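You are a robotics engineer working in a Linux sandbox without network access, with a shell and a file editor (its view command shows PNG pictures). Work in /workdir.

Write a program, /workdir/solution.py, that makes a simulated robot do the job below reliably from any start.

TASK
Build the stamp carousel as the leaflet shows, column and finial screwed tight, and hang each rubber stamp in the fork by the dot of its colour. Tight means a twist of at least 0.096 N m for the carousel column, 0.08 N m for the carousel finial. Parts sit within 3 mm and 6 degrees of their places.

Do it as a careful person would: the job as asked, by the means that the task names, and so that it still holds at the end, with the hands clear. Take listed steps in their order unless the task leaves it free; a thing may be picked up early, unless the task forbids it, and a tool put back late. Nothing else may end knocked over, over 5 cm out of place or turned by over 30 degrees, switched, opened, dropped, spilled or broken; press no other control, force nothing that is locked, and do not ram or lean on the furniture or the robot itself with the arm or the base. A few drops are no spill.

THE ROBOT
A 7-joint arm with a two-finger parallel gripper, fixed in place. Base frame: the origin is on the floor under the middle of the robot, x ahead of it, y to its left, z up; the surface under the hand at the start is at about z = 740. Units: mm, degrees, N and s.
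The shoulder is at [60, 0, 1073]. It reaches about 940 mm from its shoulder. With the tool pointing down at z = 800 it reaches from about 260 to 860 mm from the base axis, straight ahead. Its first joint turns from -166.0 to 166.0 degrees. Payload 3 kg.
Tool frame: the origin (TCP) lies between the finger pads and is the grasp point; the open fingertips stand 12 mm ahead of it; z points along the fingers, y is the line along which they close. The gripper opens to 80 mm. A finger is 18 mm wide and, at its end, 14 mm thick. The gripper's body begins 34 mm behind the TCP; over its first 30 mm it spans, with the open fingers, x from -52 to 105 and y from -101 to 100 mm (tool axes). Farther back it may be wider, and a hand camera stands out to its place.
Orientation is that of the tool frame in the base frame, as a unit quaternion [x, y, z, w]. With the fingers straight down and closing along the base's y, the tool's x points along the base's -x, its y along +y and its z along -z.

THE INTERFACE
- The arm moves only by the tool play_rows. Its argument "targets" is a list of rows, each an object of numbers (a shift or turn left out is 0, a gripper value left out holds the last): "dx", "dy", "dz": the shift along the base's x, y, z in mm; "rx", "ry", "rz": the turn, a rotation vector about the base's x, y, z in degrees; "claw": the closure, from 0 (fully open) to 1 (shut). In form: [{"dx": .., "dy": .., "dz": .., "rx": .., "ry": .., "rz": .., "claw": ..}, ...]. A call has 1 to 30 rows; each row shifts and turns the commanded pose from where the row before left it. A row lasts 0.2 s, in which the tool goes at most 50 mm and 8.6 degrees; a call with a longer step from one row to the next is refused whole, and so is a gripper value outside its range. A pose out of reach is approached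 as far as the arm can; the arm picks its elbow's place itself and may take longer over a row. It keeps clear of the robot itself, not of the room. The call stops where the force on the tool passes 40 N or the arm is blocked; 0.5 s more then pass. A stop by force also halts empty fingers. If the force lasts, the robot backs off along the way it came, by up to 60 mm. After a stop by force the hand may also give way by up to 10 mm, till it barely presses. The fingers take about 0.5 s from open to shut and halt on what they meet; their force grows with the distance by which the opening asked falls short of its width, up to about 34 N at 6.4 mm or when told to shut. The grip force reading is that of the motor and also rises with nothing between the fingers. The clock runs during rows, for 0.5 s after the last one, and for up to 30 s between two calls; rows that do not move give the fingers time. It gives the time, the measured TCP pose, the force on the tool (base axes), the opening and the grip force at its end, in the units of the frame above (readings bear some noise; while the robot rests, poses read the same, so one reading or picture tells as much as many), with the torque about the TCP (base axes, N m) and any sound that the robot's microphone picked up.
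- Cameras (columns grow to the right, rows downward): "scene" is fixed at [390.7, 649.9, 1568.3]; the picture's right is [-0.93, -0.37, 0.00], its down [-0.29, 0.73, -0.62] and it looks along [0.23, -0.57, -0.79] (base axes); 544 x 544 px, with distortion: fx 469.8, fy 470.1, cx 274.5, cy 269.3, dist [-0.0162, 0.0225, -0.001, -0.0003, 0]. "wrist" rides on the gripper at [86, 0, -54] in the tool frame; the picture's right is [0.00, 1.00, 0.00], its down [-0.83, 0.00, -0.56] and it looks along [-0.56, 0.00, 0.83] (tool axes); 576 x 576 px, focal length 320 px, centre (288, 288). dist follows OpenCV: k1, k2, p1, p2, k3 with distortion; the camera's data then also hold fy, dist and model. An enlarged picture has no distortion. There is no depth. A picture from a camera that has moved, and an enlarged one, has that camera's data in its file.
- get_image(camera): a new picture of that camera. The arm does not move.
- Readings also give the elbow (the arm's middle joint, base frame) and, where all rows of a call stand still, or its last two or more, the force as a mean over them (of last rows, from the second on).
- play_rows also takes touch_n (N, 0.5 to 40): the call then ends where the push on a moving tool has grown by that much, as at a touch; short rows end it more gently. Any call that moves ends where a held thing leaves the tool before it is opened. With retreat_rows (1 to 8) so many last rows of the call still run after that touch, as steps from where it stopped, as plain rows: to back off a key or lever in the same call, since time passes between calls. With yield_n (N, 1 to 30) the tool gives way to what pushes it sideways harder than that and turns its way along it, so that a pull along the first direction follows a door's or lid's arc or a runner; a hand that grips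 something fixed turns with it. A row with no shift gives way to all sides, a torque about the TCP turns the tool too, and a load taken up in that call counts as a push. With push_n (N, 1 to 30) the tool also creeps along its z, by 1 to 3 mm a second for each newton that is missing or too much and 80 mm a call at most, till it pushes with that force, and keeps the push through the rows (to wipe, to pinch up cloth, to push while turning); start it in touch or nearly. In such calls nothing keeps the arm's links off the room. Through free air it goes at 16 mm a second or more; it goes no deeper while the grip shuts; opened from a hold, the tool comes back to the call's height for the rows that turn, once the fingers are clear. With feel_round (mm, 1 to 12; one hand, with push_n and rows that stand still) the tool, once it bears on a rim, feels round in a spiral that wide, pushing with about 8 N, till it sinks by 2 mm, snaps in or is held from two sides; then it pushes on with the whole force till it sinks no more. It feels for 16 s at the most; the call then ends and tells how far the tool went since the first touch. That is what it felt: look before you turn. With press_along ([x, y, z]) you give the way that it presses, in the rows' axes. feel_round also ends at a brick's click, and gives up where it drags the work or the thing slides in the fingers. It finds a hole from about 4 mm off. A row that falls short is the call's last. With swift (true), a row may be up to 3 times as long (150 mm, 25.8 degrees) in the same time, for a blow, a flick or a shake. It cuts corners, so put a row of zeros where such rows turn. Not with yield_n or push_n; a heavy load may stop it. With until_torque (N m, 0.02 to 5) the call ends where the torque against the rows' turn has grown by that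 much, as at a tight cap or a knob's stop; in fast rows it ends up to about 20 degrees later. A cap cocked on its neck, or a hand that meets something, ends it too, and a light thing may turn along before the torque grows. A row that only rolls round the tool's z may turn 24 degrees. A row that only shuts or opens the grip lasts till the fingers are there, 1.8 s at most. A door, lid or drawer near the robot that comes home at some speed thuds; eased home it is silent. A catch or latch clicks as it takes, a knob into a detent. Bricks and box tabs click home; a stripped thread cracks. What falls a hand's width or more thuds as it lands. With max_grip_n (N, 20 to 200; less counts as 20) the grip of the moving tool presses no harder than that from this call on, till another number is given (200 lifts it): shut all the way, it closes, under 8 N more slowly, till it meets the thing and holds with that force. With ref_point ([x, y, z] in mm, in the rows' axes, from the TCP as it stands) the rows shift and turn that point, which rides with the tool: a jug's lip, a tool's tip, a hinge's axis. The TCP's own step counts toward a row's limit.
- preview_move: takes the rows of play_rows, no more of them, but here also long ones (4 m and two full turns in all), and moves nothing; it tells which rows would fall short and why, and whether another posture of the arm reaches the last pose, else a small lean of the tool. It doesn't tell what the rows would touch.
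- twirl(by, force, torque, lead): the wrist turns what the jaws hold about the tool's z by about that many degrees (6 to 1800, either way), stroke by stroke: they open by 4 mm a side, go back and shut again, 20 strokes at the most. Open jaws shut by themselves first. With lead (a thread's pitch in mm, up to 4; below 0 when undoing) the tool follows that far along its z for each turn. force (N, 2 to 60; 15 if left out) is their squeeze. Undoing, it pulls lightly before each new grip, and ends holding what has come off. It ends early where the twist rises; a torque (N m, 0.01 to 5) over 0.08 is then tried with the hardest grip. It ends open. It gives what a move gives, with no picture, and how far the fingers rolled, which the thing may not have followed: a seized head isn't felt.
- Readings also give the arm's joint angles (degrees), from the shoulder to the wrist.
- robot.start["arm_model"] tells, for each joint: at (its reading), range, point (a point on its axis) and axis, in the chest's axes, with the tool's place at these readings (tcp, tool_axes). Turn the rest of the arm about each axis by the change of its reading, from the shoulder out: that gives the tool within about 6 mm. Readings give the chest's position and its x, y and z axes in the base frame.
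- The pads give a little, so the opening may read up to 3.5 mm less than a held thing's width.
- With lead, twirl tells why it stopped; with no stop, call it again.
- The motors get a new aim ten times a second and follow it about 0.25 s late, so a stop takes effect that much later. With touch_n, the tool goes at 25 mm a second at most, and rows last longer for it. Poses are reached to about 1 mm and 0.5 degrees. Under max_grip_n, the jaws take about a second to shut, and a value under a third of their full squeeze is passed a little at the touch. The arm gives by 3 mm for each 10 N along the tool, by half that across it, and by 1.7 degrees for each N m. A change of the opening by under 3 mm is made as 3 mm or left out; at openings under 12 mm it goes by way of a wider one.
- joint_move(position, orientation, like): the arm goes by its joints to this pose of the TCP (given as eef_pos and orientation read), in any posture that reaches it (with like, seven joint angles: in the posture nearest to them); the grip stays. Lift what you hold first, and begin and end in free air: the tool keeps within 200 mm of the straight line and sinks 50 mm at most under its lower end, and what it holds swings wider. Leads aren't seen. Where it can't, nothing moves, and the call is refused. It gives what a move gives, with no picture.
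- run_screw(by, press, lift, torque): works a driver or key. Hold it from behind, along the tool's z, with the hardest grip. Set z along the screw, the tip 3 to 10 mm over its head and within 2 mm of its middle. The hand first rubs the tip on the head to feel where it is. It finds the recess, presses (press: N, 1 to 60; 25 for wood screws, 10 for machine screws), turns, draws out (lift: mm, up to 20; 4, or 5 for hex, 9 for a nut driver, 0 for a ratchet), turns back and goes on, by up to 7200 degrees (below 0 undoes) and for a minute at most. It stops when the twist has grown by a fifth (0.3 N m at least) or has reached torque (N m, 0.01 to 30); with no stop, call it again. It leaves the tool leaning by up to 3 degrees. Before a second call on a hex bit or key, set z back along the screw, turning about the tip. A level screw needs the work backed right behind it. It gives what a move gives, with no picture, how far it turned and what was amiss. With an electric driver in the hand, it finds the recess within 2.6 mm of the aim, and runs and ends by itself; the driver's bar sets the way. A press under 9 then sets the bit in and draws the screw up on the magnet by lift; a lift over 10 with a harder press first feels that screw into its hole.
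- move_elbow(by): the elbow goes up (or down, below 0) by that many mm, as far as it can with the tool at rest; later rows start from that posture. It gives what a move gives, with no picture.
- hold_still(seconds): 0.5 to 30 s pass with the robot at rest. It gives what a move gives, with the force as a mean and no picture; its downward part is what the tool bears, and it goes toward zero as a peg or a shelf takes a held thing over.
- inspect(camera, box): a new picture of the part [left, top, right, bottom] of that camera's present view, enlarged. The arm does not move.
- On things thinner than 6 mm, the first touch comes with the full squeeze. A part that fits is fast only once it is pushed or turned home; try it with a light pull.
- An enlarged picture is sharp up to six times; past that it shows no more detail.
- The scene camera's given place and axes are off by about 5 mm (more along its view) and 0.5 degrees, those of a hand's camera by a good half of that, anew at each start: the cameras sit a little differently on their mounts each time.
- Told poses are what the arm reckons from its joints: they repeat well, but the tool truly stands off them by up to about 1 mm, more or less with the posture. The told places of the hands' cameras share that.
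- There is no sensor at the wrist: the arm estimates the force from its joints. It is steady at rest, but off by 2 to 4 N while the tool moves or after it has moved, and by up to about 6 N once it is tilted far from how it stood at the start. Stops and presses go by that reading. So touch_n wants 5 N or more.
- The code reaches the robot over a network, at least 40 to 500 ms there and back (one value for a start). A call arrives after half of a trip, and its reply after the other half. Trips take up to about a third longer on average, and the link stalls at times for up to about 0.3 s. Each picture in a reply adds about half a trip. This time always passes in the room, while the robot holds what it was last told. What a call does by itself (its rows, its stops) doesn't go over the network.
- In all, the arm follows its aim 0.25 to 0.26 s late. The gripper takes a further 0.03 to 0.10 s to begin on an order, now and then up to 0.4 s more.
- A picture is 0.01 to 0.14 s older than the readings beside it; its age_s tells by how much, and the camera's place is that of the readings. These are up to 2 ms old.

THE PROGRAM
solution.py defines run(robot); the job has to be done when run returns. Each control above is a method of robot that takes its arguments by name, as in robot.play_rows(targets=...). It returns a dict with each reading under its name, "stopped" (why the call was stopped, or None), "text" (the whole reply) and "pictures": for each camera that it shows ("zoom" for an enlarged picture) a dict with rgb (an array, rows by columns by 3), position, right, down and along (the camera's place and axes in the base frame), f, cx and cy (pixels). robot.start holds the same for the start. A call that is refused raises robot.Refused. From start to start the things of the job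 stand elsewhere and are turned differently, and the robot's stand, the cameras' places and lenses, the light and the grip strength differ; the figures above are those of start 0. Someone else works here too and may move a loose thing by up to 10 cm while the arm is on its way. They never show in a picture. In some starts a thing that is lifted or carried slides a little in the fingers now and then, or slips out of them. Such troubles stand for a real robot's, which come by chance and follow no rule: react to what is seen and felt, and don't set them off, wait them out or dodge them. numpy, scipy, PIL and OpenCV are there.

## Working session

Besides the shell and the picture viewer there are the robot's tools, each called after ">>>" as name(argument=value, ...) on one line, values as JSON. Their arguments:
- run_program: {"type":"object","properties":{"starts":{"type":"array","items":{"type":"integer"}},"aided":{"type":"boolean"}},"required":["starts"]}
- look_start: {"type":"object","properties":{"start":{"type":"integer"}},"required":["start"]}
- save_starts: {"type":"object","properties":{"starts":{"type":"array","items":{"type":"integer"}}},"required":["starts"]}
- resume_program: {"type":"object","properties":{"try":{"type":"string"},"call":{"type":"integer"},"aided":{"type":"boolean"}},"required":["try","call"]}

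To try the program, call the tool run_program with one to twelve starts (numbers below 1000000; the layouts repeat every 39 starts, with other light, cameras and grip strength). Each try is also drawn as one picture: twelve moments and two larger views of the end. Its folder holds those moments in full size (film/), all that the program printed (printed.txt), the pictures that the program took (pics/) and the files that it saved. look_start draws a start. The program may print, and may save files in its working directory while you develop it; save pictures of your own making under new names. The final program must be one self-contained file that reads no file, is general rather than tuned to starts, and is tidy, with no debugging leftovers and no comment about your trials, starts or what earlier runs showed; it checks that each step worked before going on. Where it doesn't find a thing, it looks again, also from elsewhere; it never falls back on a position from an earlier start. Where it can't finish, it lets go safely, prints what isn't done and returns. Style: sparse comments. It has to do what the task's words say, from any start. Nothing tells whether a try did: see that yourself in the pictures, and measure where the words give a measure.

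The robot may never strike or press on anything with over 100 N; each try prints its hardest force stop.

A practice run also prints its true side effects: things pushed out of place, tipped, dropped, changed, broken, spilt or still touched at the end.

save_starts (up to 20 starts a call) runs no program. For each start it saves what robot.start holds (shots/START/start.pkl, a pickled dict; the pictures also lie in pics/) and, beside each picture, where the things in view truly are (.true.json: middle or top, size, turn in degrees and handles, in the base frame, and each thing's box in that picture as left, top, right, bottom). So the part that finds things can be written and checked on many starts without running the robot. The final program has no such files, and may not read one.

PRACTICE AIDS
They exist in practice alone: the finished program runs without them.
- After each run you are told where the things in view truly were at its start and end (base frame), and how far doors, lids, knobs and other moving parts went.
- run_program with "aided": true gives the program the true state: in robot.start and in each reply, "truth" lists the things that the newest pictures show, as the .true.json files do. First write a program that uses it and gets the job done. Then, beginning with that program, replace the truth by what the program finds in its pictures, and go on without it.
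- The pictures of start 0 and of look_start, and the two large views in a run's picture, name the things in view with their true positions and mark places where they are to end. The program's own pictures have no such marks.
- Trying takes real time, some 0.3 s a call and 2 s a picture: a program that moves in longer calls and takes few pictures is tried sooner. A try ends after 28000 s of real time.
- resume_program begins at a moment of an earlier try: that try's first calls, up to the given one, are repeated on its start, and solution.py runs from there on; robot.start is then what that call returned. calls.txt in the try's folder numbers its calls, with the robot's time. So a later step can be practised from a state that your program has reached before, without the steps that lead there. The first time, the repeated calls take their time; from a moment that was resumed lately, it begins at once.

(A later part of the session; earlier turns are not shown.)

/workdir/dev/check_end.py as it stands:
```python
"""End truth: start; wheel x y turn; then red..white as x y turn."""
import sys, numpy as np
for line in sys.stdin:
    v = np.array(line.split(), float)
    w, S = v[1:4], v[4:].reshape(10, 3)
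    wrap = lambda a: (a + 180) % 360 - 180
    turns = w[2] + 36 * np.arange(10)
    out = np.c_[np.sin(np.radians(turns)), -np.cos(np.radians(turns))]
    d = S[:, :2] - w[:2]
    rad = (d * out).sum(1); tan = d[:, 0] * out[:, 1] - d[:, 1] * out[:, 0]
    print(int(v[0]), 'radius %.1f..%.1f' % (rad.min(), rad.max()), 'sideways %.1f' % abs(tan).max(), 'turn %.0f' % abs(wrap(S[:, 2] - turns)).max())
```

```bash
cd /workdir && md5sum solution.py runs/056_start211/solution.py && python dev/check_end.py <<'E'
172 711 100 46 771 44 48 792 90 82 783 140 119 747 174 154 696 181 -170 652 157 -134 630 110 -97 639 62 -62 676 27 -24 726 20 12
187 709 252 59 778 209 59 792 259 96 772 307 132 728 332 167 678 328 -157 639 295 -121 628 245 -85 647 199 -49 691 172 -13 741 176 24
190 660 151 52 726 101 54 742 148 88 728 198 125 688 228 160 637 229 -164 596 201 -128 579 154 -92 593 105 -56 633 74 -20 684 72 17
194 503 502 -130 440 554 -129 421 508 -95 434 460 -55 472 427 -22 522 423 14 565 450 50 584 497 85 572 546 122 534 579 158 483 581 -166
196 611 100 -169 594 179 -168 551 155 -133 530 109 -98 539 59 -60 578 25 -24 628 19 12 672 44 47 693 91 83 683 140 121 644 173 156
201 711 150 -166 691 229 -166 648 203 -131 630 156 -95 641 106 -58 680 73 -22 731 71 14 774 97 50 793 144 85 781 194 123 741 226 158
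202 610 199 -158 580 274 -158 541 243 -124 529 195 -88 548 147 -51 590 120 -14 640 124 22 679 156 58 692 205 93 674 252 130 630 278 165
203 609 206 59 679 164 59 690 213 95 671 259 130 628 286 167 578 282 -157 540 248 -121 527 199 -85 547 152 -49 591 126 -12 642 130 23
209 611 200 58 682 157 59 694 207 95 674 254 131 630 280 166 580 276 -158 542 243 -121 530 194 -85 549 147 -50 592 121 -14 642 125 22
210 660 201 57 730 156 58 743 206 94 724 253 129 682 280 165 631 277 -159 592 246 -123 579 197 -88 597 150 -51 640 122 -15 690 124 22
211 710 100 47 771 45 48 792 91 83 782 141 119 745 175 155 695 180 -169 651 156 -133 629 111 -97 639 61 -61 676 27 -24 726 20 12
E
echo "tries with slips:"; grep -c "slipped out" runs/056_*/printed.txt; echo "other retries:"; grep "Trying again" runs/056_*/printed.txt | grep -v slipped; grep -nE '#D|open\(|truth|imwrite|pickle' solution.py | wc -l
```

```text
ee509d90a3ebbcaee508ddc4e2847b88  solution.py
ee509d90a3ebbcaee508ddc4e2847b88  runs/056_start211/solution.py
172 radius 81.0..82.4 sideways 1.5 turn 2
187 radius 81.3..83.6 sideways 1.3 turn 1
190 radius 81.1..82.8 sideways 1.3 turn 2
194 radius 80.8..83.0 sideways 0.9 turn 3
196 radius 80.1..82.8 sideways 1.8 turn 2
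201 radius 81.2..83.0 sideways 0.7 turn 1
202 radius 80.8..83.1 sideways 1.7 turn 2
203 radius 80.8..82.9 sideways 1.2 turn 1
209 radius 81.2..83.3 sideways 1.2 turn 1
210 radius 81.1..83.2 sideways 1.1 turn 1
211 radius 80.5..82.8 sideways 1.4 turn 1
tries with slips:
runs/056_start172/printed.txt:1
runs/056_start187/printed.txt:0
runs/056_start190/printed.txt:0
runs/056_start194/printed.txt:3
runs/056_start196/printed.txt:0
runs/056_start201/printed.txt:2
runs/056_start202/printed.txt:2
runs/056_start203/printed.txt:0
runs/056_start209/printed.txt:1
runs/056_start210/printed.txt:1
runs/056_start211/printed.txt:2
other retries:
runs/056_start196/printed.txt:Trying again: the wheel is not where it was
runs/056_start196/printed.txt:Trying again: the wheel is not where it was
runs/056_start202/printed.txt:Trying again: the fingers did not close on the collar
runs/056_start210/printed.txt:Trying again: the fingers did not close on the collar
0
```

View /workdir/runs/056_start211/film.png

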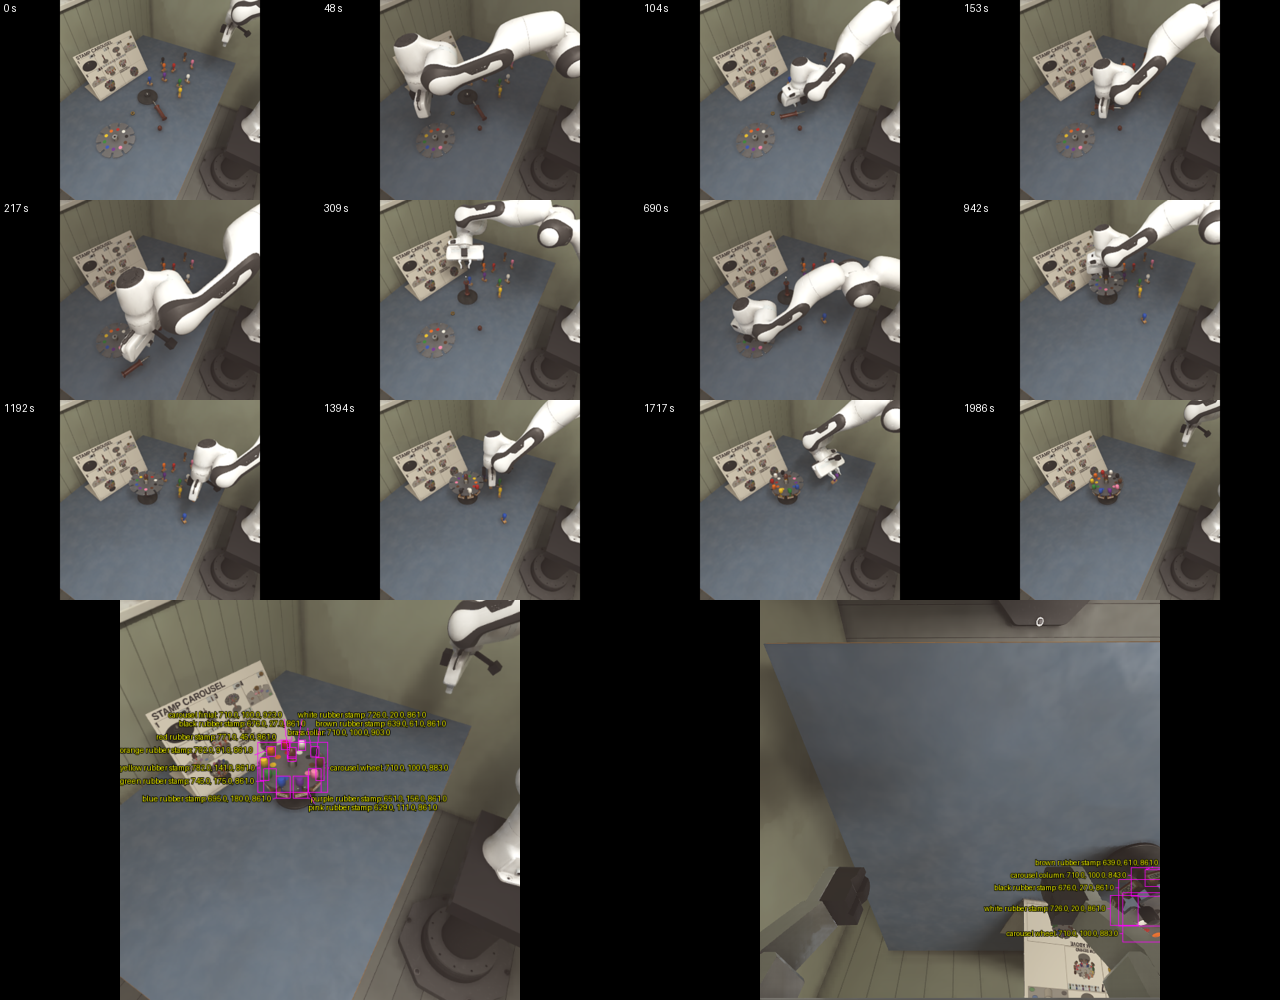

